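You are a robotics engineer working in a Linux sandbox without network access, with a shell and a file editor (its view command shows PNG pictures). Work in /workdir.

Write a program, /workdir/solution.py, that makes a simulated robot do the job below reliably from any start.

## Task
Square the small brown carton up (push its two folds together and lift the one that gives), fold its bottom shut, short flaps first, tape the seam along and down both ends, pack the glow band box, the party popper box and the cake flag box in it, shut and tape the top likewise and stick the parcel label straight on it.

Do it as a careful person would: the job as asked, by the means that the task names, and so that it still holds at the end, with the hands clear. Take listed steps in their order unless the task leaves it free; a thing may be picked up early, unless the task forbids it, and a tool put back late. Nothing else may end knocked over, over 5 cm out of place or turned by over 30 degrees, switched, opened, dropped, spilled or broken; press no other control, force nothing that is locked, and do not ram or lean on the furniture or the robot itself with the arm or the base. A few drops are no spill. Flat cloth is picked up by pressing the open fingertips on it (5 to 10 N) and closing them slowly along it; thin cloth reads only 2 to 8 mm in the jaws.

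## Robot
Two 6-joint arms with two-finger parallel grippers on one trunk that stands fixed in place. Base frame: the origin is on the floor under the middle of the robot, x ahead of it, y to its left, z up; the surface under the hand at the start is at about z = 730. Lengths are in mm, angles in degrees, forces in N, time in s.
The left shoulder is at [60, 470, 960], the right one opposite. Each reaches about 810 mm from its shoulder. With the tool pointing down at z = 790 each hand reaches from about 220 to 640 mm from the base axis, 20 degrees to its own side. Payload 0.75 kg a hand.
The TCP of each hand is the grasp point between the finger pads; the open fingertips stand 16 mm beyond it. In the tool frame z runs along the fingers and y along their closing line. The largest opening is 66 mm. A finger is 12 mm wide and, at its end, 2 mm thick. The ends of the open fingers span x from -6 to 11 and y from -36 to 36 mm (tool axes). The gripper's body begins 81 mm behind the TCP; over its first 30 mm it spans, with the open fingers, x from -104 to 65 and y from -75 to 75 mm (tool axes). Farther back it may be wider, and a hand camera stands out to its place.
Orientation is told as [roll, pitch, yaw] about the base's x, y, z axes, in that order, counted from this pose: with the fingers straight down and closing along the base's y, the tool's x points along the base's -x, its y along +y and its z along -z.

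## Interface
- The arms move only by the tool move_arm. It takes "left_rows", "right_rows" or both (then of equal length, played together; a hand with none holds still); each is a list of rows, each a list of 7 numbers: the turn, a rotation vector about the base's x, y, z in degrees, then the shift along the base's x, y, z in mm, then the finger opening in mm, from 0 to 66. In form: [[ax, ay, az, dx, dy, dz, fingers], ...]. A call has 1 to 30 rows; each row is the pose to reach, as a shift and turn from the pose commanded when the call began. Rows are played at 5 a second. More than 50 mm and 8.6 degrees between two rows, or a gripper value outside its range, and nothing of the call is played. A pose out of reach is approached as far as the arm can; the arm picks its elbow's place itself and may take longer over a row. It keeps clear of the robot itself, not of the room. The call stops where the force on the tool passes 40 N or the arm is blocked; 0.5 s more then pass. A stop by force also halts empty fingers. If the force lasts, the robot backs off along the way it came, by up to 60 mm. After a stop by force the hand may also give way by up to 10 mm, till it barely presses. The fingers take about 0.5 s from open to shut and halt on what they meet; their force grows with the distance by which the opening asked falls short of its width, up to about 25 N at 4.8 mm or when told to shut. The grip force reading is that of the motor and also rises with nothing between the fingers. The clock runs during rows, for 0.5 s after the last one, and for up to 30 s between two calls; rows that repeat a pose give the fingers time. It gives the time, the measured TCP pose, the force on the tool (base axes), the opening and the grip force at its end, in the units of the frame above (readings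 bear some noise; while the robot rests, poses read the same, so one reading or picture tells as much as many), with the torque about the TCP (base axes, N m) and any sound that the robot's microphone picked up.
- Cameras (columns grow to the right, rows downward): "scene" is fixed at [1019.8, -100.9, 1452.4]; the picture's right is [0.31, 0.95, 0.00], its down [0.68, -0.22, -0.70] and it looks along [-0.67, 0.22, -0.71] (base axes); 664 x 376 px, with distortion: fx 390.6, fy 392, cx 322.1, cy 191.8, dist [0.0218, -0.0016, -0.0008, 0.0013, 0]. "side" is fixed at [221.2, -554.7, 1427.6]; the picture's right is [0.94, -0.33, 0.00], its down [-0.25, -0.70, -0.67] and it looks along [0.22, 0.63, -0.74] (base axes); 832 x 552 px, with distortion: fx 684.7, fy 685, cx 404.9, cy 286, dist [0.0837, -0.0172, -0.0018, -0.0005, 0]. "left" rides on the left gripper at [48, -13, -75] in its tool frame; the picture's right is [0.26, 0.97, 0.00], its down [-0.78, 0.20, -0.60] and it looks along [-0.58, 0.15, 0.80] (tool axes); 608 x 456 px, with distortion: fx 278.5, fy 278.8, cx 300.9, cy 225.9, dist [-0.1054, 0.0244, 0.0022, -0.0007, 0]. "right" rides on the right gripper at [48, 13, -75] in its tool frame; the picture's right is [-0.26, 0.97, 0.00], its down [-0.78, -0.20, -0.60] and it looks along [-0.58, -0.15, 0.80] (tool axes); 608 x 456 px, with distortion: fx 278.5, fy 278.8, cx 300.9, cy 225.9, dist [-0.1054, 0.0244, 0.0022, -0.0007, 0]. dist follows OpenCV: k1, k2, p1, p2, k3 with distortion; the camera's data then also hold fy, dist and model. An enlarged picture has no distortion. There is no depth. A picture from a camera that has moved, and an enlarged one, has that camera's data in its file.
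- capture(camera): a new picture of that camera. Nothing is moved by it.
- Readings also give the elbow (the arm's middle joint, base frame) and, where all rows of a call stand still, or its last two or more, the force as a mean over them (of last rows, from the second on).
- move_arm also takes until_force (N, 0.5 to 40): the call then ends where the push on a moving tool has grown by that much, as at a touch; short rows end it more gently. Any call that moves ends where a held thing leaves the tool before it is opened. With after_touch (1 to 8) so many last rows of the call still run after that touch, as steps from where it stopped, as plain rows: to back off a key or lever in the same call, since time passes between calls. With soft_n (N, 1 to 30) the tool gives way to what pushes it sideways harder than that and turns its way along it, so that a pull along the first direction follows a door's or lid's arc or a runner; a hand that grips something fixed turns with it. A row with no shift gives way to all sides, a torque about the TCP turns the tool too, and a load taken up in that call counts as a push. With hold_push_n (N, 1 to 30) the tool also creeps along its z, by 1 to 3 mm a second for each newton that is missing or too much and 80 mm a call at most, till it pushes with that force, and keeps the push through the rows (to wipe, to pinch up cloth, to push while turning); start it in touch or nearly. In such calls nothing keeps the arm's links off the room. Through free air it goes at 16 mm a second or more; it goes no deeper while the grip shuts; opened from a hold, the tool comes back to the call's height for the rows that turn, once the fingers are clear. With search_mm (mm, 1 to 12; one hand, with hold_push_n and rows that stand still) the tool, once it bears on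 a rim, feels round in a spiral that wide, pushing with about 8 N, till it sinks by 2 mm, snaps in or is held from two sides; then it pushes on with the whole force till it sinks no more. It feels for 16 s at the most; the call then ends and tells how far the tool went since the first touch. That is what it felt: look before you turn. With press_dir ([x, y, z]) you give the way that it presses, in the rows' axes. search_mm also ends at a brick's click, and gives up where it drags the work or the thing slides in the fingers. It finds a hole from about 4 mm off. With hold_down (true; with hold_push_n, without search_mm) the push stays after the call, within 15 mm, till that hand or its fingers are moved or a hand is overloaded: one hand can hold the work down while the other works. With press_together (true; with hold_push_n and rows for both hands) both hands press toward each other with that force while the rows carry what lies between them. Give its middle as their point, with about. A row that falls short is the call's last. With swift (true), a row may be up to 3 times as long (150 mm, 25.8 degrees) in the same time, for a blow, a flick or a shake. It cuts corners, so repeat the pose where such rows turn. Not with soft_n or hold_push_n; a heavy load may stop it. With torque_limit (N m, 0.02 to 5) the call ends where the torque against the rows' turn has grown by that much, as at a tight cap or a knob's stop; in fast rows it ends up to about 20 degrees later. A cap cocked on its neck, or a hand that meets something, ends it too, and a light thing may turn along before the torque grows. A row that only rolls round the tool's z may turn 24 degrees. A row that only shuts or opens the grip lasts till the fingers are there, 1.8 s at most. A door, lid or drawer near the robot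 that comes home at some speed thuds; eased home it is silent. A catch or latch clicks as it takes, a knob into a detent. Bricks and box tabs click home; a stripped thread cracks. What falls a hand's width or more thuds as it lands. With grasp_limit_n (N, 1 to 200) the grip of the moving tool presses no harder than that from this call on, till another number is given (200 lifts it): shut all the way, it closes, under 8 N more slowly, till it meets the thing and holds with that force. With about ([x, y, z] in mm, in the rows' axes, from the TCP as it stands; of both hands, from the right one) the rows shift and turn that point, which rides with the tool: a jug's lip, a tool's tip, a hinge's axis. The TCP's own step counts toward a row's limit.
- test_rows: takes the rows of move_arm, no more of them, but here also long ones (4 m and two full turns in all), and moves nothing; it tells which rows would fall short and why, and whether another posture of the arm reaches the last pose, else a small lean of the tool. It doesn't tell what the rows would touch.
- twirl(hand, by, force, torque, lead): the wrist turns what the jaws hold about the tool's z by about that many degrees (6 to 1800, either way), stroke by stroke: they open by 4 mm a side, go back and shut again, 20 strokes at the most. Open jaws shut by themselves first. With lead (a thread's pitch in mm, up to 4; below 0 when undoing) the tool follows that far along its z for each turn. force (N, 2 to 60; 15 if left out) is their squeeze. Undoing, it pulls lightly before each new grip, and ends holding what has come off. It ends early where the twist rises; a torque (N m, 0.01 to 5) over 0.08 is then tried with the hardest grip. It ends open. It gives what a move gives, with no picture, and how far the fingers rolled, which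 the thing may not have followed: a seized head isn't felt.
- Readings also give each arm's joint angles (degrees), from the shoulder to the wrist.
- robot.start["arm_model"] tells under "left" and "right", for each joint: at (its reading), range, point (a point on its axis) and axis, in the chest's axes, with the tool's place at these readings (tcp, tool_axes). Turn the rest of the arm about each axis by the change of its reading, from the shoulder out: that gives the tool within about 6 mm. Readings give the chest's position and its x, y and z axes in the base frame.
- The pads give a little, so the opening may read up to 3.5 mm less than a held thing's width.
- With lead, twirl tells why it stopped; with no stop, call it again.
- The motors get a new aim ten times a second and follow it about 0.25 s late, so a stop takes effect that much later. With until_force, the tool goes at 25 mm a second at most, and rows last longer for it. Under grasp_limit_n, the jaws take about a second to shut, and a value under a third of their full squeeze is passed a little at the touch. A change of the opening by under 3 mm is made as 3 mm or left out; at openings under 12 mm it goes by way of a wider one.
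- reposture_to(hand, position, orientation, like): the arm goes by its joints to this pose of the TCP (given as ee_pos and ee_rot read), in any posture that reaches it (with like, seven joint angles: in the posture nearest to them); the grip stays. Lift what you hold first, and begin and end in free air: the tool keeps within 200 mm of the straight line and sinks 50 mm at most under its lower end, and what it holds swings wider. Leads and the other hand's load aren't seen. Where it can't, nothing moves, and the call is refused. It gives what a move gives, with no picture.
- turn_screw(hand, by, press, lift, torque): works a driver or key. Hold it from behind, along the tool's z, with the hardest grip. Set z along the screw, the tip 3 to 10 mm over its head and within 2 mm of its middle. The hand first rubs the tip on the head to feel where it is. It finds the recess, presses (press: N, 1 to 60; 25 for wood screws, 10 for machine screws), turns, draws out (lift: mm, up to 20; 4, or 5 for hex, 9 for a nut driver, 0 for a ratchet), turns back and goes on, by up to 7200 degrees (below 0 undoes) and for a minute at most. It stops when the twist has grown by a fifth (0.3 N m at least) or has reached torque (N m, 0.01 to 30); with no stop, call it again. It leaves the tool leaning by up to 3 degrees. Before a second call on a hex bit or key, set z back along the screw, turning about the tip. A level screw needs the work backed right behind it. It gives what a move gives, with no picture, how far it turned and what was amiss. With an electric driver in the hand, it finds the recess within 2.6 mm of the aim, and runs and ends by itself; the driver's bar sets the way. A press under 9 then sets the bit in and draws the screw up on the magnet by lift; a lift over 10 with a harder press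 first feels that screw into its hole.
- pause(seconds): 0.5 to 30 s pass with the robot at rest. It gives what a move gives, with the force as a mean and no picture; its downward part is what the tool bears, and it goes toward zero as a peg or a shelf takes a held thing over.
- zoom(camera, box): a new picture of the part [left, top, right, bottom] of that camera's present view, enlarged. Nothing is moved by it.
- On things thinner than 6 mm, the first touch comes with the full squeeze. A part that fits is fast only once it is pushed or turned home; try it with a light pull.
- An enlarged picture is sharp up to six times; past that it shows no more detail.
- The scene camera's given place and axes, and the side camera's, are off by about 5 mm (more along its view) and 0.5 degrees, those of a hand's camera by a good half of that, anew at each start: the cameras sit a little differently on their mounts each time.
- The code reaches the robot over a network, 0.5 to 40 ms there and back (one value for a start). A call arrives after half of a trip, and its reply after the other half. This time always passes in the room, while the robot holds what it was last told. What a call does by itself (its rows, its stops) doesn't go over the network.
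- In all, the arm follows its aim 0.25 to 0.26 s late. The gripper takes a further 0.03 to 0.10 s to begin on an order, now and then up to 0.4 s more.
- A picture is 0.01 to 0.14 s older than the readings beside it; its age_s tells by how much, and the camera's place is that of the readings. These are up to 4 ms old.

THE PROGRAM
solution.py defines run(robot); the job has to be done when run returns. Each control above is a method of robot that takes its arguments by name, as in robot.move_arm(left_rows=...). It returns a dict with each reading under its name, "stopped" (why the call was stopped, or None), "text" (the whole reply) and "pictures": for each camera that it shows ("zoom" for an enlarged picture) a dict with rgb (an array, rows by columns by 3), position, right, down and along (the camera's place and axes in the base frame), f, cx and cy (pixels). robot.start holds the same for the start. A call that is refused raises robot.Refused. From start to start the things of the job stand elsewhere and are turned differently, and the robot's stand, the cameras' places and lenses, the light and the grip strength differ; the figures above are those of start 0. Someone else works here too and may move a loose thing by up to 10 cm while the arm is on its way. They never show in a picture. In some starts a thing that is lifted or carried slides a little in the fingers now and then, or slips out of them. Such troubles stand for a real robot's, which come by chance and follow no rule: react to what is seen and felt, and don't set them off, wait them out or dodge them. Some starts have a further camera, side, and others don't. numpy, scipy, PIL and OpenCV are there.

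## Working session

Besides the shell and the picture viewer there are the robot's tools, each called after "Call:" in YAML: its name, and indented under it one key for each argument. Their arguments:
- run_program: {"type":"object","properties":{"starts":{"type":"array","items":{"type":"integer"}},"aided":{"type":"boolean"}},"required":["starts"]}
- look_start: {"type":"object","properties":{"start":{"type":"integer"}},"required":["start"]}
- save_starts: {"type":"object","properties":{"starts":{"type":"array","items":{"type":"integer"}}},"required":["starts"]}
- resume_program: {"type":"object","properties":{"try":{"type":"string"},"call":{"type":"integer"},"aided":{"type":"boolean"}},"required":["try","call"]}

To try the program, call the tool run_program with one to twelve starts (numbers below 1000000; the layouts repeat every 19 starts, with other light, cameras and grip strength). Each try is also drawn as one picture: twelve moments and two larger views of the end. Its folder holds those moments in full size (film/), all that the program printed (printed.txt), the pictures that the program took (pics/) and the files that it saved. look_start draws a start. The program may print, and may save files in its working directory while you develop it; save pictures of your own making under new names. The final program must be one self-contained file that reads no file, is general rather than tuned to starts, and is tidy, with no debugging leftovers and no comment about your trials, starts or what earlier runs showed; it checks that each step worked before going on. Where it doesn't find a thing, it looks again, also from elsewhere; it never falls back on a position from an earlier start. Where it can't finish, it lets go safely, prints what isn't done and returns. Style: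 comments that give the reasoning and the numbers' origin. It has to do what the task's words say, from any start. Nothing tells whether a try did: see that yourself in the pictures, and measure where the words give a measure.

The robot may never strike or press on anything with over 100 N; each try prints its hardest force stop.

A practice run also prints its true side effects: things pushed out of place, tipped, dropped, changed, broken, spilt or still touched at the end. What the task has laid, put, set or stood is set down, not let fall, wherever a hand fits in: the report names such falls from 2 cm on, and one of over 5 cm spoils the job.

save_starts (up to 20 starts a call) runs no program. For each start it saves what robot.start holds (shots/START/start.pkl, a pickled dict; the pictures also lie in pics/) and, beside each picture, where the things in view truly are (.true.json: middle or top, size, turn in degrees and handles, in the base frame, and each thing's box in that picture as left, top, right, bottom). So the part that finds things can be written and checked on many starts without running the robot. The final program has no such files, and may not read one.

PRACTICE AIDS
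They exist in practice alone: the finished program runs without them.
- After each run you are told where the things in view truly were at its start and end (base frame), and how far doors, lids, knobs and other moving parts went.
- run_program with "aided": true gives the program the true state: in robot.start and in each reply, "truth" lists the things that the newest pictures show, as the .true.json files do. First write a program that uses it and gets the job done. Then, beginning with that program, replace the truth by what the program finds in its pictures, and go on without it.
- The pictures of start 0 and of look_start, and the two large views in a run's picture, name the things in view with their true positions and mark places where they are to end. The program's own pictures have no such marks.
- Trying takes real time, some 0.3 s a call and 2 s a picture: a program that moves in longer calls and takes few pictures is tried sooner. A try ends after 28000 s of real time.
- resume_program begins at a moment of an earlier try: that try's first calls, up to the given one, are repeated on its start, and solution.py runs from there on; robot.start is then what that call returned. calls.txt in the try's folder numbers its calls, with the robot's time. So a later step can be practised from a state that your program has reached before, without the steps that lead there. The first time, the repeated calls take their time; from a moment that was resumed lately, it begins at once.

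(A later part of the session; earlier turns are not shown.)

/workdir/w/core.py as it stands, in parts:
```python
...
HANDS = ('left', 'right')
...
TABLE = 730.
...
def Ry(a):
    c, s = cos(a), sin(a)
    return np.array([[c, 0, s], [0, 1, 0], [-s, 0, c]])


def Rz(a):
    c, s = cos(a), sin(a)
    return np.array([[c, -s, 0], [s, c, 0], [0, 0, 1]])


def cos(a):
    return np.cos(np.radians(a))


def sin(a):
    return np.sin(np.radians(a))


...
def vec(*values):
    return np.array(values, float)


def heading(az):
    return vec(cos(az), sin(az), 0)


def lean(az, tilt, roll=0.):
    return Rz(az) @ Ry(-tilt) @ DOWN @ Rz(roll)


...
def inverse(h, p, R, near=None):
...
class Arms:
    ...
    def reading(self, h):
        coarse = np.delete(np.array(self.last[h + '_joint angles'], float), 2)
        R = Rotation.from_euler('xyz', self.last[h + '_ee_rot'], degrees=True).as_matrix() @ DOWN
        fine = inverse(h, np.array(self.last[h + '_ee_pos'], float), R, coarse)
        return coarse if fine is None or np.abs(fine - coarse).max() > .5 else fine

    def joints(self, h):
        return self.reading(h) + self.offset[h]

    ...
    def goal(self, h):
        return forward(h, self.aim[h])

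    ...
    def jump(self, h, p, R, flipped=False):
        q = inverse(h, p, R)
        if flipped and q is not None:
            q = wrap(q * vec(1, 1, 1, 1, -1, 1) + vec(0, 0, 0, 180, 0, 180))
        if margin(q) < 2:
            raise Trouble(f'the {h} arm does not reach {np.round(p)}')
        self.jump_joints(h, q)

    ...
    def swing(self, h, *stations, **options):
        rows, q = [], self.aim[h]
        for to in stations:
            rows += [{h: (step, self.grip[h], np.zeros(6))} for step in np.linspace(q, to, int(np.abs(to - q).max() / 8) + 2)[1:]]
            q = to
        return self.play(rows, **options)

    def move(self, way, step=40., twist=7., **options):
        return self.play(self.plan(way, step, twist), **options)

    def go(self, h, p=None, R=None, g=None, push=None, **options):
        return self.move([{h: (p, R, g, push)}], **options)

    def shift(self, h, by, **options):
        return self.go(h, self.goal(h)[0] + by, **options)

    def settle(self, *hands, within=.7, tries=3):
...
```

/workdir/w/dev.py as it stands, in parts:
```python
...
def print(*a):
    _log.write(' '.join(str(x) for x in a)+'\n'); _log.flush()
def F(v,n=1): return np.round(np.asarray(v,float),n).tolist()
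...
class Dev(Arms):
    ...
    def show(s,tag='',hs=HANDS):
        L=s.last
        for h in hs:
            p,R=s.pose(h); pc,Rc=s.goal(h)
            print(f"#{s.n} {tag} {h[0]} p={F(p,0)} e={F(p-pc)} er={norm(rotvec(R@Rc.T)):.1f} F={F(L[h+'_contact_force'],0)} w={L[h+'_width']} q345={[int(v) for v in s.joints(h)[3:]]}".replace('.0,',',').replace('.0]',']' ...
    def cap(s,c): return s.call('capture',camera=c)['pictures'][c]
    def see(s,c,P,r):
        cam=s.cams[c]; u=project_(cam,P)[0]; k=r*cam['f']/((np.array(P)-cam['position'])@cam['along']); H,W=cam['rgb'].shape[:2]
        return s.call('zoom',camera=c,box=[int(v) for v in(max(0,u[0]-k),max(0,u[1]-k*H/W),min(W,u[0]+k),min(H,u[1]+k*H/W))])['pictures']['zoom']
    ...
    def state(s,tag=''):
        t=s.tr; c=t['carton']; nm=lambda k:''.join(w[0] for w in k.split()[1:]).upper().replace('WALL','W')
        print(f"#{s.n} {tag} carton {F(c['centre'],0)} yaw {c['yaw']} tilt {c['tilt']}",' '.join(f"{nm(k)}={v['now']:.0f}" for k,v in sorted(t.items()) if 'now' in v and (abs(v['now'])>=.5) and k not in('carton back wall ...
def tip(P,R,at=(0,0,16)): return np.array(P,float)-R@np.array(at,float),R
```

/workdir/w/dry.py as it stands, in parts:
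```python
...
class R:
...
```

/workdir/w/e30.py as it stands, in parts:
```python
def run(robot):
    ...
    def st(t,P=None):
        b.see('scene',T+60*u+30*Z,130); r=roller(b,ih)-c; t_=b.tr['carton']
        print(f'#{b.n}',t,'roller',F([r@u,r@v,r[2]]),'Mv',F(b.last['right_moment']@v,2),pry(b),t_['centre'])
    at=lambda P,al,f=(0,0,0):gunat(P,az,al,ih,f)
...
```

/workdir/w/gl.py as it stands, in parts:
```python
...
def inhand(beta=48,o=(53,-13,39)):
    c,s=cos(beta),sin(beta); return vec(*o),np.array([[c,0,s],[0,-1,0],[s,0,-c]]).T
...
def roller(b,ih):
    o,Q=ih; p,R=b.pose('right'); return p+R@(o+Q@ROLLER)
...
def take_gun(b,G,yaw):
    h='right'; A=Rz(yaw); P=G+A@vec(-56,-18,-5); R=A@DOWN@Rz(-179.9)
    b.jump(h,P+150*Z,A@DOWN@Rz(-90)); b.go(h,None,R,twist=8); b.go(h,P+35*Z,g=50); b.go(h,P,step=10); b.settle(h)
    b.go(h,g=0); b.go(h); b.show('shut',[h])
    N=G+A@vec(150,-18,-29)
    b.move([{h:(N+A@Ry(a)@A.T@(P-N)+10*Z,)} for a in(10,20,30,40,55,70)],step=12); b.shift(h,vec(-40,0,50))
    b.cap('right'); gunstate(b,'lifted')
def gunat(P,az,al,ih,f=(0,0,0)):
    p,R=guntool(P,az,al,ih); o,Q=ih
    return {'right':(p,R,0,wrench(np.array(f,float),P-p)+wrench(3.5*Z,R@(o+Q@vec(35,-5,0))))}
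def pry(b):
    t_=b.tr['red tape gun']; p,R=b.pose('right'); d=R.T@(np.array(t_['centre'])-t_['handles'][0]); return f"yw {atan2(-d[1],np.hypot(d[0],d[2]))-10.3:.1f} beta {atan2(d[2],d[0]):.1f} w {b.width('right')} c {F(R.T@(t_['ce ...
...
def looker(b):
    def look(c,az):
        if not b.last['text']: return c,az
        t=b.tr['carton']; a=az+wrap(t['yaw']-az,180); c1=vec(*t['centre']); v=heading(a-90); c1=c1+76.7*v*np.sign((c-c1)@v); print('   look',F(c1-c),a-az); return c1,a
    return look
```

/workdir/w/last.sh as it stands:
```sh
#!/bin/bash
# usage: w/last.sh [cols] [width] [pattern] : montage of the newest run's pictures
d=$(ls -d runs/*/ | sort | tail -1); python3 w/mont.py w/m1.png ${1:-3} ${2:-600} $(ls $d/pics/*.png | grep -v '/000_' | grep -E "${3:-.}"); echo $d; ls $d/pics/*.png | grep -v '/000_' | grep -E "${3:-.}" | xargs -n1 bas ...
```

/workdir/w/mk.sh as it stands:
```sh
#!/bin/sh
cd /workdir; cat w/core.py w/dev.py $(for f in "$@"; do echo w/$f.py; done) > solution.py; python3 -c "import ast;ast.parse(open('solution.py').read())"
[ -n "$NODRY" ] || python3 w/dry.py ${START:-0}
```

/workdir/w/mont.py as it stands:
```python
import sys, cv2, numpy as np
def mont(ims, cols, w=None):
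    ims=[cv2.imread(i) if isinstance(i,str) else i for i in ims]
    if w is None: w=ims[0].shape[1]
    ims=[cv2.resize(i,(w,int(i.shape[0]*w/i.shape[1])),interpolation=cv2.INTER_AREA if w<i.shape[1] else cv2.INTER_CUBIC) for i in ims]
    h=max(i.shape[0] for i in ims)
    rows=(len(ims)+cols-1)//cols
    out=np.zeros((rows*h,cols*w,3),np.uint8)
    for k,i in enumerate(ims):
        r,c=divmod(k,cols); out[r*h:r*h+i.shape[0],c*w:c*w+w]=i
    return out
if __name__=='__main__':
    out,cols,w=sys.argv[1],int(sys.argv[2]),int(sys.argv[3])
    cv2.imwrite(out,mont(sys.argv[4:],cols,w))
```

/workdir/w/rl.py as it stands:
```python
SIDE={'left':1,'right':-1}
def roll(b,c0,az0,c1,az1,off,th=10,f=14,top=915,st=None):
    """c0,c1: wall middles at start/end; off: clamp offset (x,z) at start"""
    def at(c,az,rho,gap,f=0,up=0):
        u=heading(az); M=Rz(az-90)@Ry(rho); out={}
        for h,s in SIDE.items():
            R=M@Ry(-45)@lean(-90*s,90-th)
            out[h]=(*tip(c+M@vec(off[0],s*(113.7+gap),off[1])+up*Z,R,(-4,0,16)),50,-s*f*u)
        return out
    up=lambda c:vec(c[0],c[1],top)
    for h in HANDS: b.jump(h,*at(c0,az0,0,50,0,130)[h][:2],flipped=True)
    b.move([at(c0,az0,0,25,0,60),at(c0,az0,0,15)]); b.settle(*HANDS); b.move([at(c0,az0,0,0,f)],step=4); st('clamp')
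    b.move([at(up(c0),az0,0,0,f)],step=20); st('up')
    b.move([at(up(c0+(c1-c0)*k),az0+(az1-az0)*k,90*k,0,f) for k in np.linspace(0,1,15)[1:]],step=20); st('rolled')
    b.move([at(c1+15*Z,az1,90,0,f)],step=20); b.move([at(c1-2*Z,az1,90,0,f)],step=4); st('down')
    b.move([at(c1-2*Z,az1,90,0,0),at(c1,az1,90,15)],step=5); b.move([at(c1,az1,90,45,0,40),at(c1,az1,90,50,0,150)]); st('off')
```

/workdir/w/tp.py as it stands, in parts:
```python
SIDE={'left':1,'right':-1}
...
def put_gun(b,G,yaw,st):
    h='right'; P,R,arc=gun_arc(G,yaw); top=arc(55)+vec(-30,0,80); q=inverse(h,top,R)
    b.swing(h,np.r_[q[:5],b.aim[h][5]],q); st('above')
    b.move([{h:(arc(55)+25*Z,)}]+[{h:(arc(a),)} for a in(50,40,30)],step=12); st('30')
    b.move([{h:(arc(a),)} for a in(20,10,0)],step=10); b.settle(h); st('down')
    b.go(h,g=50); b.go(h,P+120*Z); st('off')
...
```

```bash
cd /workdir
cat >> w/tp.py <<'E'
def hold(b,c,az):
    u=heading(az); at=lambda up,f:{'left':(*tip(c+80*u+(52+up)*Z,lean(az+180,20),(7,0,16)),66,-f*Z)}
    b.move([at(50,0),at(12,0)],step=30); b.move([at(0,5),at(0,20)],step=6)
def unhold(b):
    b.move([{'left':(b.goal('left')[0]+3*Z,None,66,np.zeros(3))}],step=6); b.shift('left',60*Z)
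def strip(b,c,az,st):
    h='right'; u=heading(az); b.ih=ih=inhand(52,(51,-17,51)); T=c+(52.5+12)*Z; E=c+52.5*Z-113.5*u
    at=lambda P,al,f=(0,0,0):gunat(P,min(az+180,268),al,ih,f)
    b.go(h,vec(400,-380,1020)); q=inverse(h,*at(T-130*u+50*Z,15)[h][:2])
    b.swing(h,np.r_[b.aim[h][:5],q[5]],q); b.move([at(T+15*u+20*Z,15)],step=25); st('near')
    b.move([at(T+15*u,15),at(T+15*u-8*Z,15,-7*Z)],step=4); st('down')
    b.move([at(T-100*u-8*Z,15,-7*Z)],step=6); st('-100')
    b.move([at(T-112*u-4*Z,15,-5*Z),at(E-25*u+5*Z,12),at(E-25*u-14*Z,5)],step=4,twist=3); st('corner')
    W=E-12*u
    for i in range(3):
        b.move([at(W-14*Z,5,8*u)],step=3); e=(roller(b,ih)-W)@u; print('e',e); W=W+e*u
        if abs(e)<1.5: break
    b.move([at(W-56*Z,5,8*u)],step=4); st('wall')
    b.move([at(W-20*u-56*Z,5),at(W-110*u-30*Z,10)],step=8); st('off'); b.shift(h,40*u+90*Z)
E
cat > w/e35.py <<'E'
def run(robot):
    b=Dev(robot,resume=('062_start0',194)); c=vec(356,-2,856); az=83; G=vec(466,-369,768)
    def st(t): b.see('side',c-50*heading(az)+30*Z,180); b.state(t); print('   ',pry(b))
    hold(b,c,az); take_gun(b,G,-5); strip(b,c,az,st); put_gun(b,vec(450,-370,768),-5,lambda t:0); unhold(b); st('done'); b.cap('scene')
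E
w/mk.sh gl tp e35
```

```text
dry ok 38
```

Call:
resume_program:
  try: "062_start0"
  call: 194
  aided: true

```text
start 0: the program ran to its end; ended at 382 s after 45 calls; force stops 0; side effects: none; picture: runs/063_start0/film.png
truly, at the start (base frame, mm): small brown carton middle [415.0, 80.0, 732.0], turned -111.0 degrees; glow band box middle [407.0, -246.0, 757.0], turned -5.0 degrees; small brown carton inside top [373.0, 96.0, 808.0], turned -111.0 degrees; party popper box middle [438.0, 362.0, 760.0], turned -93.0 degrees; cake flag box middle [353.0, 366.0, 755.0], turned -93.0 degrees; parcel label middle [553.0, 355.0, 814.0], turned -93.0 degrees; small brown carton back wall middle [361.0, -60.0, 741.0], turned to 178.0 degrees (shut 90.0, open 0.0); small brown carton right wall middle [348.0, -93.0, 734.0], turned to 2.0 degrees (shut 90.0, open 0.0); small brown carton back bottom flap middle [278.0, -28.0, 741.0], turned to 0.0 degrees (shut 90.0, open 0.0); small brown carton back top flap middle [444.0, -92.0, 741.0], turned to 0.0 degrees (shut 90.0, open 0.0); small brown carton right bottom flap middle [269.0, -62.0, 734.0], turned to -0.0 degrees (shut 90.0, open 0.0); small brown carton right top flap middle [427.0, -124.0, 734.0], turned to -0.0 degrees (shut 90.0, open 0.0); order board middle [478.0, 360.0, 734.0], turned -93.0 degrees; label feeder middle [579.0, 354.0, 776.0], turned -93.0 degrees; yellow birthday t-shirt middle [400.0, 619.0, 758.0], its own corners (two of the hem, then the upper outer ends) [[337.0, 637.0, 732.0], [366.0, 550.0, 732.0], [396.0, 523.0, 731.0], [356.0, 701.0, 731.0]], the middle of its top edge [500.0, 598.0, 732.0], 20% lying open; small brown carton front bottom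 flap middle [332.0, 112.0, 732.0], turned to 0.0 degrees (shut 90.0, open 0.0)
truly, at the end (base frame, mm): small brown carton middle [431.0, -11.0, 856.0], turned 83.0 degrees; glow band box middle [407.0, -245.0, 757.0], turned -5.0 degrees; small brown carton inside top [354.0, -2.0, 901.0], turned 83.0 degrees; party popper box middle [438.0, 362.0, 760.0], turned -93.0 degrees; cake flag box middle [353.0, 366.0, 755.0], turned -93.0 degrees; parcel label middle [553.0, 355.0, 814.0], turned -93.0 degrees; small brown carton right bottom flap middle [362.0, 75.0, 903.0], turned to 90.0 degrees (shut 90.0, open 0.0); small brown carton back bottom flap middle [317.0, 10.0, 907.0], turned to 90.2 degrees (shut 90.0, open 0.0); small brown carton front bottom flap middle [393.0, -6.0, 907.0], turned to 90.3 degrees (shut 90.0, open 0.0); small brown carton right wall middle [369.0, 113.0, 856.0], turned to 87.4 degrees (shut 90.0, open 0.0); red tape gun middle [452.0, -368.0, 768.0], turned -5.0 degrees; tape gun board middle [459.0, -341.0, 734.0], turned -95.0 degrees; small brown carton back wall middle [279.0, 14.0, 856.0], turned to 92.6 degrees (shut 90.0, open 0.0); small brown carton left bottom flap middle [347.0, -72.0, 903.0], turned to 90.0 degrees (shut 90.0, open 0.0); small brown carton right top flap middle [369.0, 113.0, 772.0], turned to -0.0 degrees (shut 90.0, open 0.0); small brown carton left wall middle [341.0, -109.0, 856.0], turned to 87.4 degrees (shut 90.0, open 0.0)
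truly, parts that move: small brown carton back wall turns from 90 (shut) to 0 (open) degrees: 178 at the start, 92.6 to 178 on the way, 92.6 at the end; small brown carton right wall turns from 90 (shut) to 0 (open) degrees: 2 at the start, 2 to 87.4 on the way, 87.4 at the end; small brown carton back bottom flap turns from 90 (shut) to 0 (open) degrees: 0 at the start, 0 to 90.3 on the way, 90.2 at the end; small brown carton back top flap turns from 90 (shut) to 0 (open) degrees: 0 at the start, 0 to 2 on the way, 1.1 at the end; small brown carton right bottom flap turns from 90 (shut) to 0 (open) degrees: -0 at the start, -0 to 90 on the way, 90 at the end; small brown carton right top flap turns from 90 (shut) to 0 (open) degrees: -0 at the start, -0 to -0 on the way, -0 at the end; small brown carton front bottom flap turns from 90 (shut) to 0 (open) degrees: 0 at the start, 0 to 90.3 on the way, 90.3 at the end; small brown carton left bottom flap turns from 90 (shut) to 0 (open) degrees: 90 at the start, 90 to 90 on the way, 90 at the end
```

```bash
cd /workdir; cat $(ls -d runs/*/ | tail -1)log.txt; w/last.sh 4 400
```

```text
#205 shut r p=[409,-382,765] e=[0.7,-0.4,2.4] er=0.5 F=[-0,-1,6] w=21.8 q345=[0,36,-160]
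#208 lifted gun c [44.8, -24.0, 44.1] h [-14.1, -6.2, -28.8] beta 51.1 yw 10.8 yaw -5.0 tilt 51 w 21.8
#213 near carton [431.0, -11.0, 856.0] yaw 83.0 tilt 90 BBF=90 BTF=1 FBF=90 FTF=-1 LBF=90 LW=87 RBF=90 RW=87
    yw -0.3 beta 53.4 w 21.8 c [47.0, -17.0, 53.0]
#214 SOUND heard: rip
#215 down carton [431.0, -11.0, 856.0] yaw 83.0 tilt 90 BBF=90 BTF=1 FBF=90 FTF=-1 LBF=90 LW=87 RBF=90 RW=87
    yw 2.9 beta 53.6 w 22.2 c [45.0, -20.0, 52.0]
#216 SOUND heard: rip, rip
#217 -100 carton [431.0, -11.0, 856.0] yaw 83.0 tilt 90 BBF=90 BTF=1 FBF=90 FTF=-1 LBF=90 LW=87 RBF=90 RW=87
    yw 3.4 beta 53.9 w 22.2 c [47.0, -21.0, 52.0]
#219 corner carton [431.0, -11.0, 856.0] yaw 83.0 tilt 90 BBF=90 BTF=1 FBF=90 FTF=-1 LBF=90 LW=87 RBF=90 RW=87
    yw -0.7 beta 52.9 w 21.8 c [48.0, -17.0, 52.0]
e 3.6841027429005955
#221 SOUND heard: snap, rip
e 0.38948146313290566
#222 SOUND heard: rip
#223 wall carton [431.0, -11.0, 856.0] yaw 83.0 tilt 90 BBF=90 BTF=1 FBF=90 FTF=-1 LBF=90 LW=87 RBF=90 RW=87
    yw -2.1 beta 52.5 w 22.0 c [48.0, -15.0, 52.0]
#224 SOUND heard: snap
#225 off carton [431.0, -11.0, 856.0] yaw 83.0 tilt 90 BBF=90 BTF=1 FBF=90 FTF=-1 LBF=90 LW=87 RBF=90 RW=87
    yw -1.9 beta 52.4 w 22.0 c [50.0, -17.0, 51.0]
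#238 done carton [431.0, -11.0, 856.0] yaw 83.0 tilt 90 BBF=90 BTF=1 FBF=90 FTF=-1 LBF=90 LW=87 RBF=90 RW=87
    yw -1.2 beta -1.4 w 49.8 c [66.0, -11.0, 109.0]
runs/063_start0/
234_scene.png 249_right.png 255_zoom.png 257_zoom.png 259_zoom.png 262_zoom.png 266_zoom.png 268_zoom.png 282_zoom.png 283_scene.png 
```

View /workdir/w/m1.png

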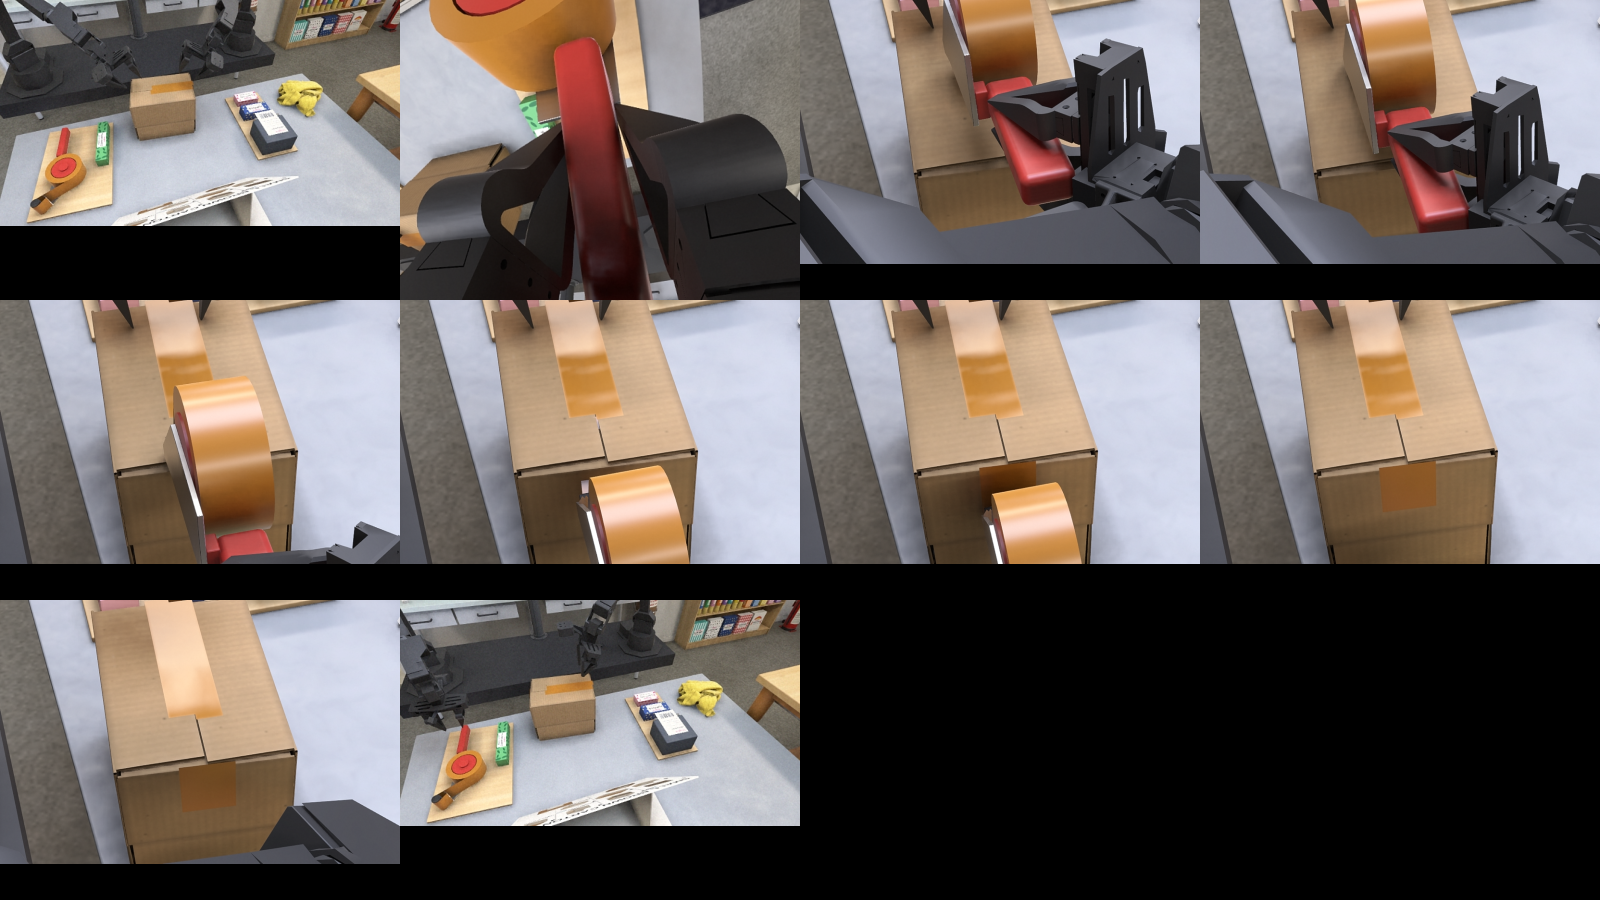

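```bash
cd /workdir; cat > w/e35.py <<'E'
def run(robot):
    b=Dev(robot,resume=('063_start0',213)); c=vec(355,-2,856); az=83
    h='right'; u=heading(az); b.ih=ih=inhand(52,(51,-17,51)); T=c+(52.5+12)*Z; E=c+52.5*Z-113.5*u
    at=lambda P,al,f=(0,0,0):gunat(P,min(az+180,268),al,ih,f)
    def st(t): 
        b.see('scene',c-50*heading(az)+30*Z,180); q=b.joints(h); print(f'#{b.n}',t,pry(b),'z',F(roller(b,ih)[2]-T[2]),'dq',F(b.sent[h]-b.reading(h)),'M',b.last['right_moment'])
    d=24
    b.move([at(T+15*u,15),at(T+15*u-d*Z,15,-7*Z)],step=4); st('down')
    for s in(-25,-65,-104): b.move([at(T+s*u-d*Z,15,-7*Z)],step=6); st(s)
    b.move([at(T-112*u-10*Z,15,-6*Z),at(E-25*u+5*Z,12),at(E-25*u-14*Z,5)],step=4,twist=3); st('corner')
    W=E-12*u
    for i in range(3):
        b.move([at(W-14*Z,5,8*u)],step=3); e=(roller(b,ih)-W)@u; print('e',e); W=W+e*u
        if abs(e)<1.5: break
    b.move([at(W-56*Z,5,8*u)],step=4); st('wall')
    b.move([at(W-20*u-56*Z,5),at(W-110*u-30*Z,10)],step=8); st('off'); b.shift(h,40*u+90*Z)
    put_gun(b,vec(450,-370,768),-5,lambda t:0); unhold(b); b.see('side',c,200); b.state()
E
w/mk.sh gl tp e35
```

```text
dry ok 25
```

Call:
resume_program:
  try: "063_start0"
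  call: 213
  aided: true

```text
start 0: the program ran to its end; ended at 386 s after 30 calls; force stops 0; side effects: none; picture: runs/064_start0/film.png
truly, at the start (base frame, mm): small brown carton middle [415.0, 80.0, 732.0], turned -111.0 degrees; glow band box middle [407.0, -246.0, 757.0], turned -5.0 degrees; small brown carton inside top [373.0, 96.0, 808.0], turned -111.0 degrees; party popper box middle [438.0, 362.0, 760.0], turned -93.0 degrees; cake flag box middle [353.0, 366.0, 755.0], turned -93.0 degrees; parcel label middle [553.0, 355.0, 814.0], turned -93.0 degrees; small brown carton back wall middle [361.0, -60.0, 741.0], turned to 178.0 degrees (shut 90.0, open 0.0); small brown carton right wall middle [348.0, -93.0, 734.0], turned to 2.0 degrees (shut 90.0, open 0.0); small brown carton back bottom flap middle [278.0, -28.0, 741.0], turned to 0.0 degrees (shut 90.0, open 0.0); small brown carton back top flap middle [444.0, -92.0, 741.0], turned to 0.0 degrees (shut 90.0, open 0.0); small brown carton right bottom flap middle [269.0, -62.0, 734.0], turned to -0.0 degrees (shut 90.0, open 0.0); small brown carton right top flap middle [427.0, -124.0, 734.0], turned to -0.0 degrees (shut 90.0, open 0.0); order board middle [478.0, 360.0, 734.0], turned -93.0 degrees; label feeder middle [579.0, 354.0, 776.0], turned -93.0 degrees; yellow birthday t-shirt middle [400.0, 619.0, 758.0], its own corners (two of the hem, then the upper outer ends) [[337.0, 637.0, 732.0], [366.0, 550.0, 732.0], [396.0, 523.0, 731.0], [356.0, 701.0, 731.0]], the middle of its top edge [500.0, 598.0, 732.0], 20% lying open; small brown carton front bottom flap middle [332.0, 112.0, 732.0], turned to 0.0 degrees (shut 90.0, open 0.0)
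truly, at the end (base frame, mm): small brown carton middle [431.0, -11.0, 856.0], turned 83.0 degrees; glow band box middle [407.0, -245.0, 757.0], turned -5.0 degrees; small brown carton inside top [354.0, -2.0, 901.0], turned 83.0 degrees; party popper box middle [438.0, 362.0, 760.0], turned -93.0 degrees; cake flag box middle [353.0, 366.0, 755.0], turned -93.0 degrees; parcel label middle [553.0, 355.0, 814.0], turned -93.0 degrees; small brown carton right bottom flap middle [362.0, 75.0, 903.0], turned to 90.0 degrees (shut 90.0, open 0.0); small brown carton back bottom flap middle [317.0, 10.0, 907.0], turned to 90.2 degrees (shut 90.0, open 0.0); small brown carton front bottom flap middle [393.0, -6.0, 907.0], turned to 90.3 degrees (shut 90.0, open 0.0); small brown carton right wall middle [369.0, 113.0, 856.0], turned to 87.4 degrees (shut 90.0, open 0.0); red tape gun middle [450.0, -369.0, 768.0], turned -5.0 degrees; tape gun board middle [459.0, -341.0, 734.0], turned -95.0 degrees; small brown carton back wall middle [279.0, 14.0, 856.0], turned to 92.6 degrees (shut 90.0, open 0.0); small brown carton left bottom flap middle [347.0, -72.0, 903.0], turned to 90.0 degrees (shut 90.0, open 0.0); small brown carton right top flap middle [369.0, 113.0, 772.0], turned to -0.0 degrees (shut 90.0, open 0.0); small brown carton left wall middle [341.0, -109.0, 856.0], turned to 87.4 degrees (shut 90.0, open 0.0)
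truly, parts that move: small brown carton back wall turns from 90 (shut) to 0 (open) degrees: 178 at the start, 92.6 to 178 on the way, 92.6 at the end; small brown carton right wall turns from 90 (shut) to 0 (open) degrees: 2 at the start, 2 to 87.4 on the way, 87.4 at the end; small brown carton back bottom flap turns from 90 (shut) to 0 (open) degrees: 0 at the start, 0 to 90.3 on the way, 90.2 at the end; small brown carton back top flap turns from 90 (shut) to 0 (open) degrees: 0 at the start, -0.1 to 1.1 on the way, 1 at the end; small brown carton right bottom flap turns from 90 (shut) to 0 (open) degrees: -0 at the start, -0 to 90 on the way, 90 at the end; small brown carton right top flap turns from 90 (shut) to 0 (open) degrees: -0 at the start, -0 to -0 on the way, -0 at the end; small brown carton front bottom flap turns from 90 (shut) to 0 (open) degrees: 0 at the start, 0 to 90.3 on the way, 90.3 at the end; small brown carton left bottom flap turns from 90 (shut) to 0 (open) degrees: 90 at the start, 90 to 90 on the way, 90 at the end
```

```bash
cd /workdir; cat $(ls -d runs/*/ | tail -1)log.txt; w/last.sh 3 400
```

```text
#214 SOUND heard: rip
#215 down yw 5.9 beta 50.2 w 23.0 c [46.0, -23.0, 46.0] z -21.2 dq [0.1, 0.2, 0.4, -0.4, -0.5, 2.0] M [1.08, -0.01, 0.3]
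#216 SOUND heard: rip
#217 -25 yw 6.6 beta 50.0 w 23.0 c [47.0, -23.0, 46.0] z -21.1 dq [-0.1, -1.5, 0.2, -0.7, 0.1, 1.7] M [0.64, -0.26, -0.24]
#218 SOUND heard: rip
#219 -65 yw 5.9 beta 50.0 w 23.0 c [47.0, -23.0, 46.0] z -21.6 dq [-0.2, -1.6, 0.2, -0.7, 0.2, 1.9] M [0.73, -0.22, -0.26]
#220 SOUND heard: rip
#221 -104 yw 6.7 beta 50.5 w 23.0 c [47.0, -24.0, 45.0] z -21.8 dq [-0.2, -1.6, 0.3, -0.7, -0.0, 1.6] M [0.6, -0.3, -0.26]
#223 corner yw -0.8 beta 48.8 w 21.8 c [50.0, -17.0, 46.0] z -24.0 dq [-0.2, -0.4, 0.1, 0.4, 0.5, -1.2] M [-0.32, 0.14, -0.06]
e 4.932865340135319
e 4.598046856884834
e 0.793389710581471
#227 SOUND heard: rip
#228 wall yw -1.7 beta 49.1 w 22.0 c [50.0, -16.0, 45.0] z -60.8 dq [0.6, -0.4, -0.6, 1.0, 0.0, -1.5] M [-0.32, 0.28, 0.02]
#229 SOUND heard: snap
#230 off yw -2.4 beta 49.3 w 22.0 c [50.0, -16.0, 46.0] z -38.3 dq [-0.3, -2.0, -0.8, 0.4, 0.8, -0.7] M [-0.43, -0.03, -0.16]
#243  carton [431.0, -11.0, 856.0] yaw 83.0 tilt 90 BBF=90 BTF=1 FBF=90 FTF=-1 LBF=90 LW=87 RBF=90 RW=87
runs/064_start0/
257_zoom.png 259_zoom.png 261_zoom.png 263_zoom.png 265_zoom.png 268_zoom.png 273_zoom.png 275_zoom.png 289_zoom.png 
```

View /workdir/w/m1.png

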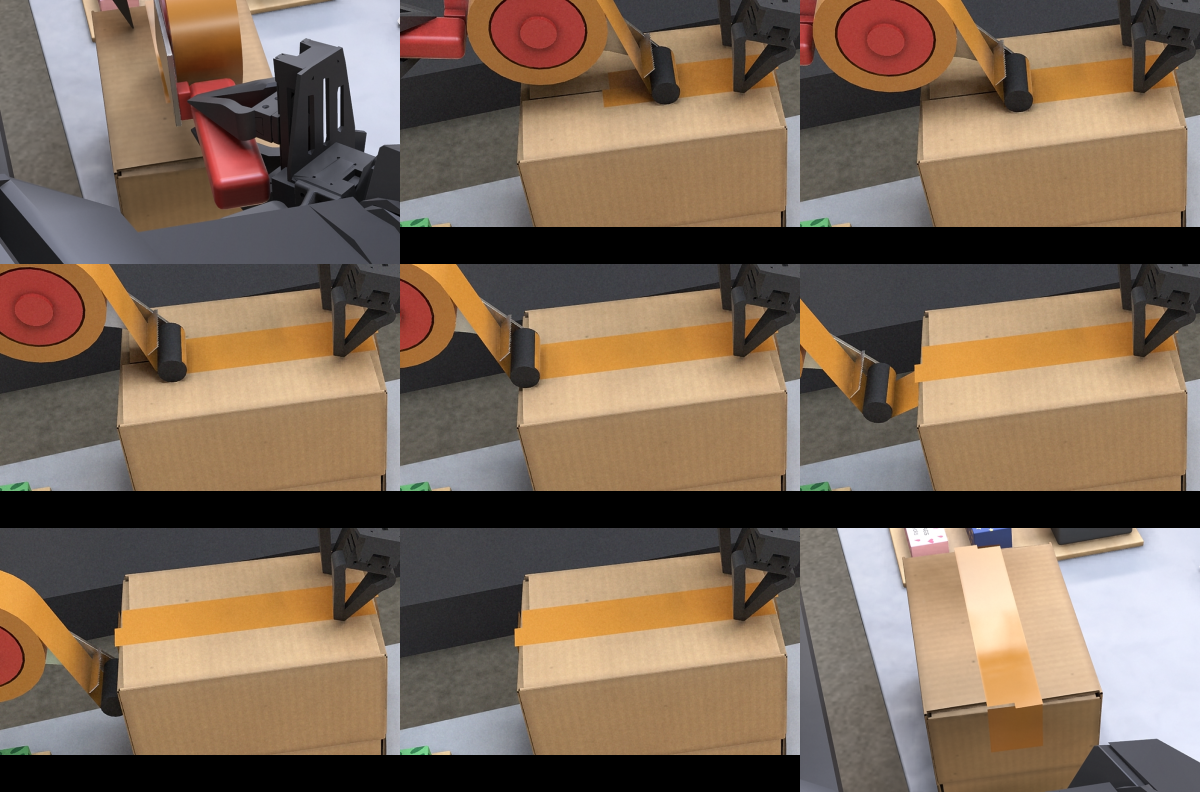

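```bash
cd /workdir
sed -i 's/T+15\*u-8\*Z/T+15*u-22*Z/; s/T-100\*u-8\*Z/T-104*u-22*Z/; s/T-112\*u-4\*Z,15,-5\*Z/T-112*u-10*Z,15,-6*Z/; s/for i in range(3):/for i in range(5):/' w/tp.py
cat >> w/rl.py <<'E'
def right_up(b,c0,az0,c1,az1,st):
    def at(c,az,rho,g,back=0):
        M=Rz(az-90)@Ry(rho); R=M@lean(0,57)
        return {h:(c+M@vec(-112,s*111.7,20)-back*R[:,2],R,g) for h,s in SIDE.items()}
    for h in HANDS: p,R,g=at(c0,az0,0,40,40)[h]; b.jump(h,p+110*Z,R)
    b.move([at(c0,az0,0,40,45)],step=25); b.move([at(c0,az0,0,40)],step=10); b.settle(*HANDS); st('at')
    b.move([at(c0,az0,0,0)]); b.move([at(c0,az0,0,0)]); st('grip')
    mid=lambda k:np.r_[(c0+k*(c1-c0))[:2],TABLE+18+78.5*cos(90*k)+52*sin(90*k)]
    b.move([at(mid(k),az0+k*(az1-az0),90*k,0) for k in np.linspace(0,1,13)],step=15); st('rolled')
    b.move([at(c1-1*Z,az1,90,0)],step=5); b.move([at(c1-1*Z,az1,90,40)]); b.move([at(c1,az1,90,40,50)],step=15); st('off')
E
cat > w/e36.py <<'E'
def run(robot):
    b=Dev(robot,resume=('064_start0',243)); c=vec(355,-2,856); az=83; look=looker(b)
    def st(t): b.cap('scene'); b.state(t); b.show(t)
    b.shift('left',vec(0,120,0))
    roll(b,c,az,vec(440,10,808.5),90,(-48,12),top=895,st=st)
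    c,az=vec(440,10,808.5),90
    if b.last['text']: t=b.tr['carton']; c=vec(*t['centre'][:2],808.5); print(t)
    right_up(b,c,az,vec(360,0,782),90,st); b.cap('side')
E
w/mk.sh gl rl e36
```

```text
  call 262 close {'left-plate': 9, 'right-plate': 9}
  call 263 close {'left-plate': 0, 'right-plate': 0}
  call 272 left: |q4| 108 margin 7 dist 597 [ 38.  55.  31.  23. 119.  45.]
  call 272 right: |q4| 108 margin 7 dist 597 [ 38.  55.  31.  23. 119.  45.]
dry ok 31
```

```bash
cd /workdir; sed -i 's/lean(0,57)/lean(0,59)/; s/vec(-112,s\*111.7,20)-back\*R\[:,2\]/vec(-112,s*111.7,20)+back*unit(Z-R[:,2])/; s/at(c1,az1,90,40,50)/at(c1,az1,90,40,35)/' w/rl.py; sed -i 's/440,10/470,10/g; s/360,0,782/345,0,782/' w/e36.py; w/mk.sh gl rl e36
```

```text
dry ok 31
```

Call:
resume_program:
  try: "064_start0"
  call: 243
  aided: true

```text
start 0: the program ran to its end; ended at 437 s after 37 calls; force stops 1, the hardest at 40 N; side effects: none; picture: runs/065_start0/film.png
truly, at the start (base frame, mm): small brown carton middle [415.0, 80.0, 732.0], turned -111.0 degrees; glow band box middle [407.0, -246.0, 757.0], turned -5.0 degrees; small brown carton inside top [373.0, 96.0, 808.0], turned -111.0 degrees; party popper box middle [438.0, 362.0, 760.0], turned -93.0 degrees; cake flag box middle [353.0, 366.0, 755.0], turned -93.0 degrees; parcel label middle [553.0, 355.0, 814.0], turned -93.0 degrees; small brown carton back wall middle [361.0, -60.0, 741.0], turned to 178.0 degrees (shut 90.0, open 0.0); small brown carton right wall middle [348.0, -93.0, 734.0], turned to 2.0 degrees (shut 90.0, open 0.0); small brown carton back bottom flap middle [278.0, -28.0, 741.0], turned to 0.0 degrees (shut 90.0, open 0.0); small brown carton back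 top flap middle [444.0, -92.0, 741.0], turned to 0.0 degrees (shut 90.0, open 0.0); small brown carton right bottom flap middle [269.0, -62.0, 734.0], turned to -0.0 degrees (shut 90.0, open 0.0); small brown carton right top flap middle [427.0, -124.0, 734.0], turned to -0.0 degrees (shut 90.0, open 0.0); order board middle [478.0, 360.0, 734.0], turned -93.0 degrees; label feeder middle [579.0, 354.0, 776.0], turned -93.0 degrees; yellow birthday t-shirt middle [400.0, 619.0, 758.0], its own corners (two of the hem, then the upper outer ends) [[337.0, 637.0, 732.0], [366.0, 550.0, 732.0], [396.0, 523.0, 731.0], [356.0, 701.0, 731.0]], the middle of its top edge [500.0, 598.0, 732.0], 20% lying open; small brown carton front bottom flap middle [332.0, 112.0, 732.0], turned to 0.0 degrees (shut 90.0, open 0.0)
truly, at the end (base frame, mm): small brown carton middle [308.0, 2.0, 782.0], turned 88.0 degrees; glow band box middle [407.0, -245.0, 757.0], turned -5.0 degrees; party popper box middle [438.0, 362.0, 760.0], turned -93.0 degrees; cake flag box middle [353.0, 366.0, 755.0], turned -93.0 degrees; parcel label middle [553.0, 355.0, 814.0], turned -93.0 degrees; small brown carton left top flap middle [382.0, -111.0, 867.0], turned to -1.4 degrees (shut 90.0, open 0.0); small brown carton right top flap middle [389.0, 114.0, 867.0], turned to 0.4 degrees (shut 90.0, open 0.0); small brown carton front top flap middle [309.0, 2.0, 871.0], turned to 0.8 degrees (shut 90.0, open 0.0); small brown carton back top flap middle [451.0, 3.0, 869.0], turned to 17.5 degrees (shut 90.0, open 0.0); small brown carton left wall middle [382.0, -110.0, 782.0], turned to 87.4 degrees (shut 90.0, open 0.0); small brown carton right wall middle [389.0, 114.0, 782.0], turned to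 87.4 degrees (shut 90.0, open 0.0); small brown carton left bottom flap middle [381.0, -71.0, 736.0], turned to 89.9 degrees (shut 90.0, open 0.0); small brown carton back wall middle [462.0, 3.0, 782.0], turned to 92.6 degrees (shut 90.0, open 0.0); small brown carton right bottom flap middle [389.0, 76.0, 736.0], turned to 89.9 degrees (shut 90.0, open 0.0); small brown carton front bottom flap middle [347.0, 0.0, 732.0], turned to 90.2 degrees (shut 90.0, open 0.0); small brown carton back bottom flap middle [424.0, 4.0, 732.0], turned to 90.2 degrees (shut 90.0, open 0.0)
truly, parts that move: small brown carton back wall turns from 90 (shut) to 0 (open) degrees: 178 at the start, 92.6 to 178 on the way, 92.6 at the end; small brown carton right wall turns from 90 (shut) to 0 (open) degrees: 2 at the start, 2 to 87.4 on the way, 87.4 at the end; small brown carton back bottom flap turns from 90 (shut) to 0 (open) degrees: 0 at the start, 0 to 90.3 on the way, 90.2 at the end; small brown carton back top flap turns from 90 (shut) to 0 (open) degrees: 0 at the start, -0.3 to 22.4 on the way, 17.5 at the end; small brown carton right bottom flap turns from 90 (shut) to 0 (open) degrees: -0 at the start, -0 to 90 on the way, 89.9 at the end; small brown carton right top flap turns from 90 (shut) to 0 (open) degrees: -0 at the start, -0.2 to 1.8 on the way, 0.4 at the end; small brown carton front bottom flap turns from 90 (shut) to 0 (open) degrees: 0 at the start, 0 to 90.3 on the way, 90.2 at the end; small brown carton left bottom flap turns from 90 (shut) to 0 (open) degrees: 90 at the start, 89.9 to 90 on the way, 89.9 at the end
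```

```bash
cd /workdir; grep -v ' p=' $(ls -d runs/*/ | tail -1)log.txt; w/last.sh 3 500 'scene|side'
```

```text
#252 clamp carton [435.0, -11.0, 856.0] yaw 85.0 tilt 90 BBF=90 FBF=90 FTF=-1 LBF=90 LW=87 RBF=90 RW=87
#254 up carton [432.0, -11.0, 891.0] yaw 85.0 tilt 90 BBF=90 FBF=90 FTF=-1 LBF=90 LW=87 RBF=90 RW=87
#256 rolled carton [465.0, 8.0, 807.0] yaw 92.0 tilt 0 BBF=90 FBF=90 FTF=-1 LBF=90 LW=87 RBF=90 RW=87
#259 down carton [468.0, 7.0, 732.0] yaw 92.0 tilt 1 BBF=90 FBF=90 FTF=-1 LBF=90 LW=87 RBF=90 RW=87
#262 off carton [466.0, 8.0, 732.0] yaw 92.0 tilt 0 BBF=90 FBF=90 FTF=-1 LBF=90 LW=87 RBF=90 RW=87
{'name': 'small brown carton', 'centre': [466.0, 8.0, 732.0], 'size': [220.0, 101.0, 4.0], 'yaw': 92.0, 'tilt': 0, 'foot_top_z': [730.0, 733.0]}
#270 at carton [488.0, 2.0, 732.0] yaw 88.0 tilt 0 BBF=90 BTF=18 FBF=90 FTF=-1 LBF=90 LW=87 RBF=90 RW=87
#273 grip carton [488.0, 3.0, 732.0] yaw 88.0 tilt 0 BBF=90 BTF=18 FBF=90 FTF=-1 LBF=90 LW=87 RBF=90 RW=87
#275 rolled carton [308.0, 3.0, 781.0] yaw 87.0 tilt 77 BBF=90 BTF=18 FBF=90 FTF=1 LBF=90 LW=87 RBF=90 RTF=2 RW=87
#276 STOPPED stopped in row 4 (left hand): the force on the tool passed its limit at 40 N (the readings are from after the stop); the commanded pose is now the measured one
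#279 off carton [308.0, 2.0, 782.0] yaw 88.0 tilt 90 BBF=90 BTF=18 FBF=90 FTF=1 LBF=90 LTF=-1 LW=87 RBF=90 RW=87
runs/065_start0/
301_scene.png 303_scene.png 305_scene.png 308_scene.png 311_scene.png 319_scene.png 322_scene.png 324_scene.png 328_scene.png 329_side.png 
```

View /workdir/w/m1.png

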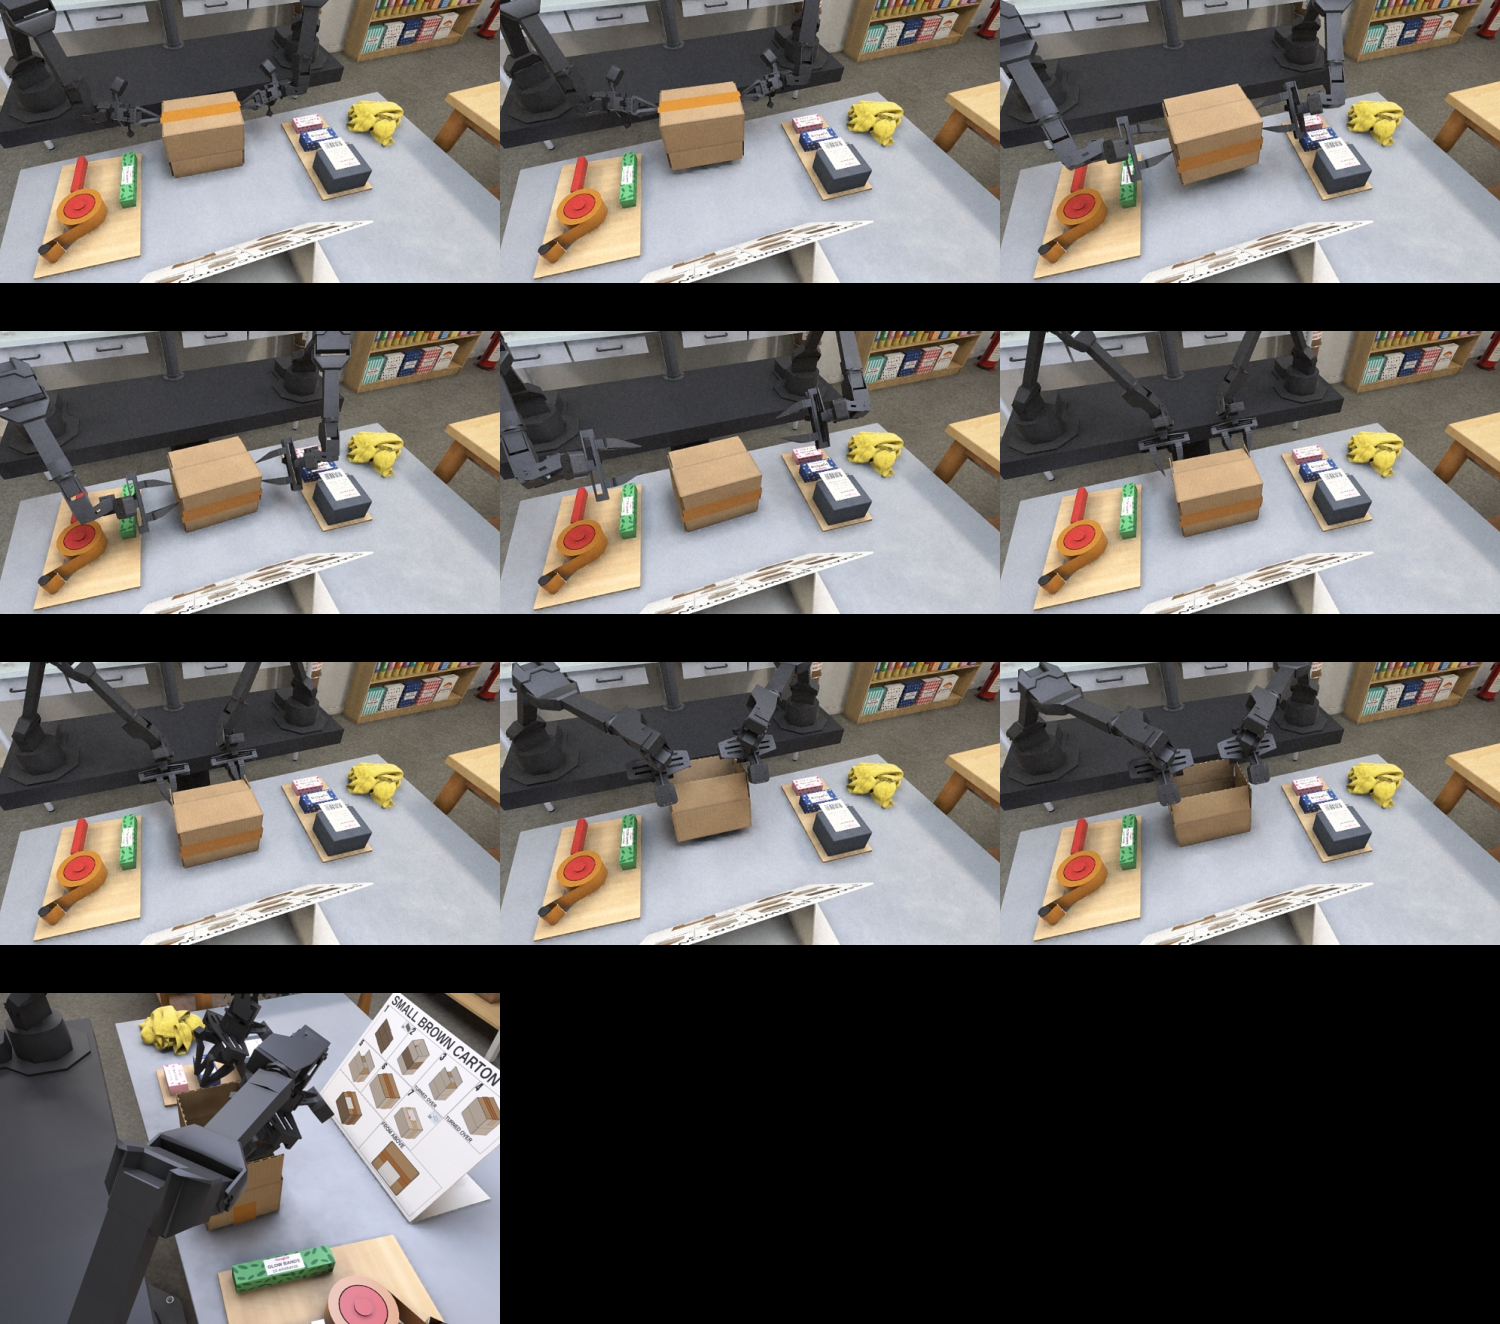

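```bash
cd /workdir; sed -i 's/back\*unit(Z-R\[:,2\])/back*(-R[:,2] if rho==0 else Z)/; s/p,R,g=at(c0,az0,0,40,40)/p,R,g=at(c0,az0,0,40,55)/; s/at(c0,az0,0,40,45)/at(c0,az0,0,40,50)/; s/vec(-112,s/vec(-110,s/' w/rl.py
cat > w/e36.py <<'E'
def run(robot):
    b=Dev(robot,resume=('065_start0',262))
    def st(t): b.cap('scene'); b.state(t); b.show(t)
    right_up(b,vec(466,8,808.5),92,vec(345,0,782),90,st); b.cap('side')
E
w/mk.sh gl rl e36
```

```text
  call 265 close {'left-plate': 8, 'right-plate': 12}
  call 266 close {'left-plate': 8}
dry ok 15
```

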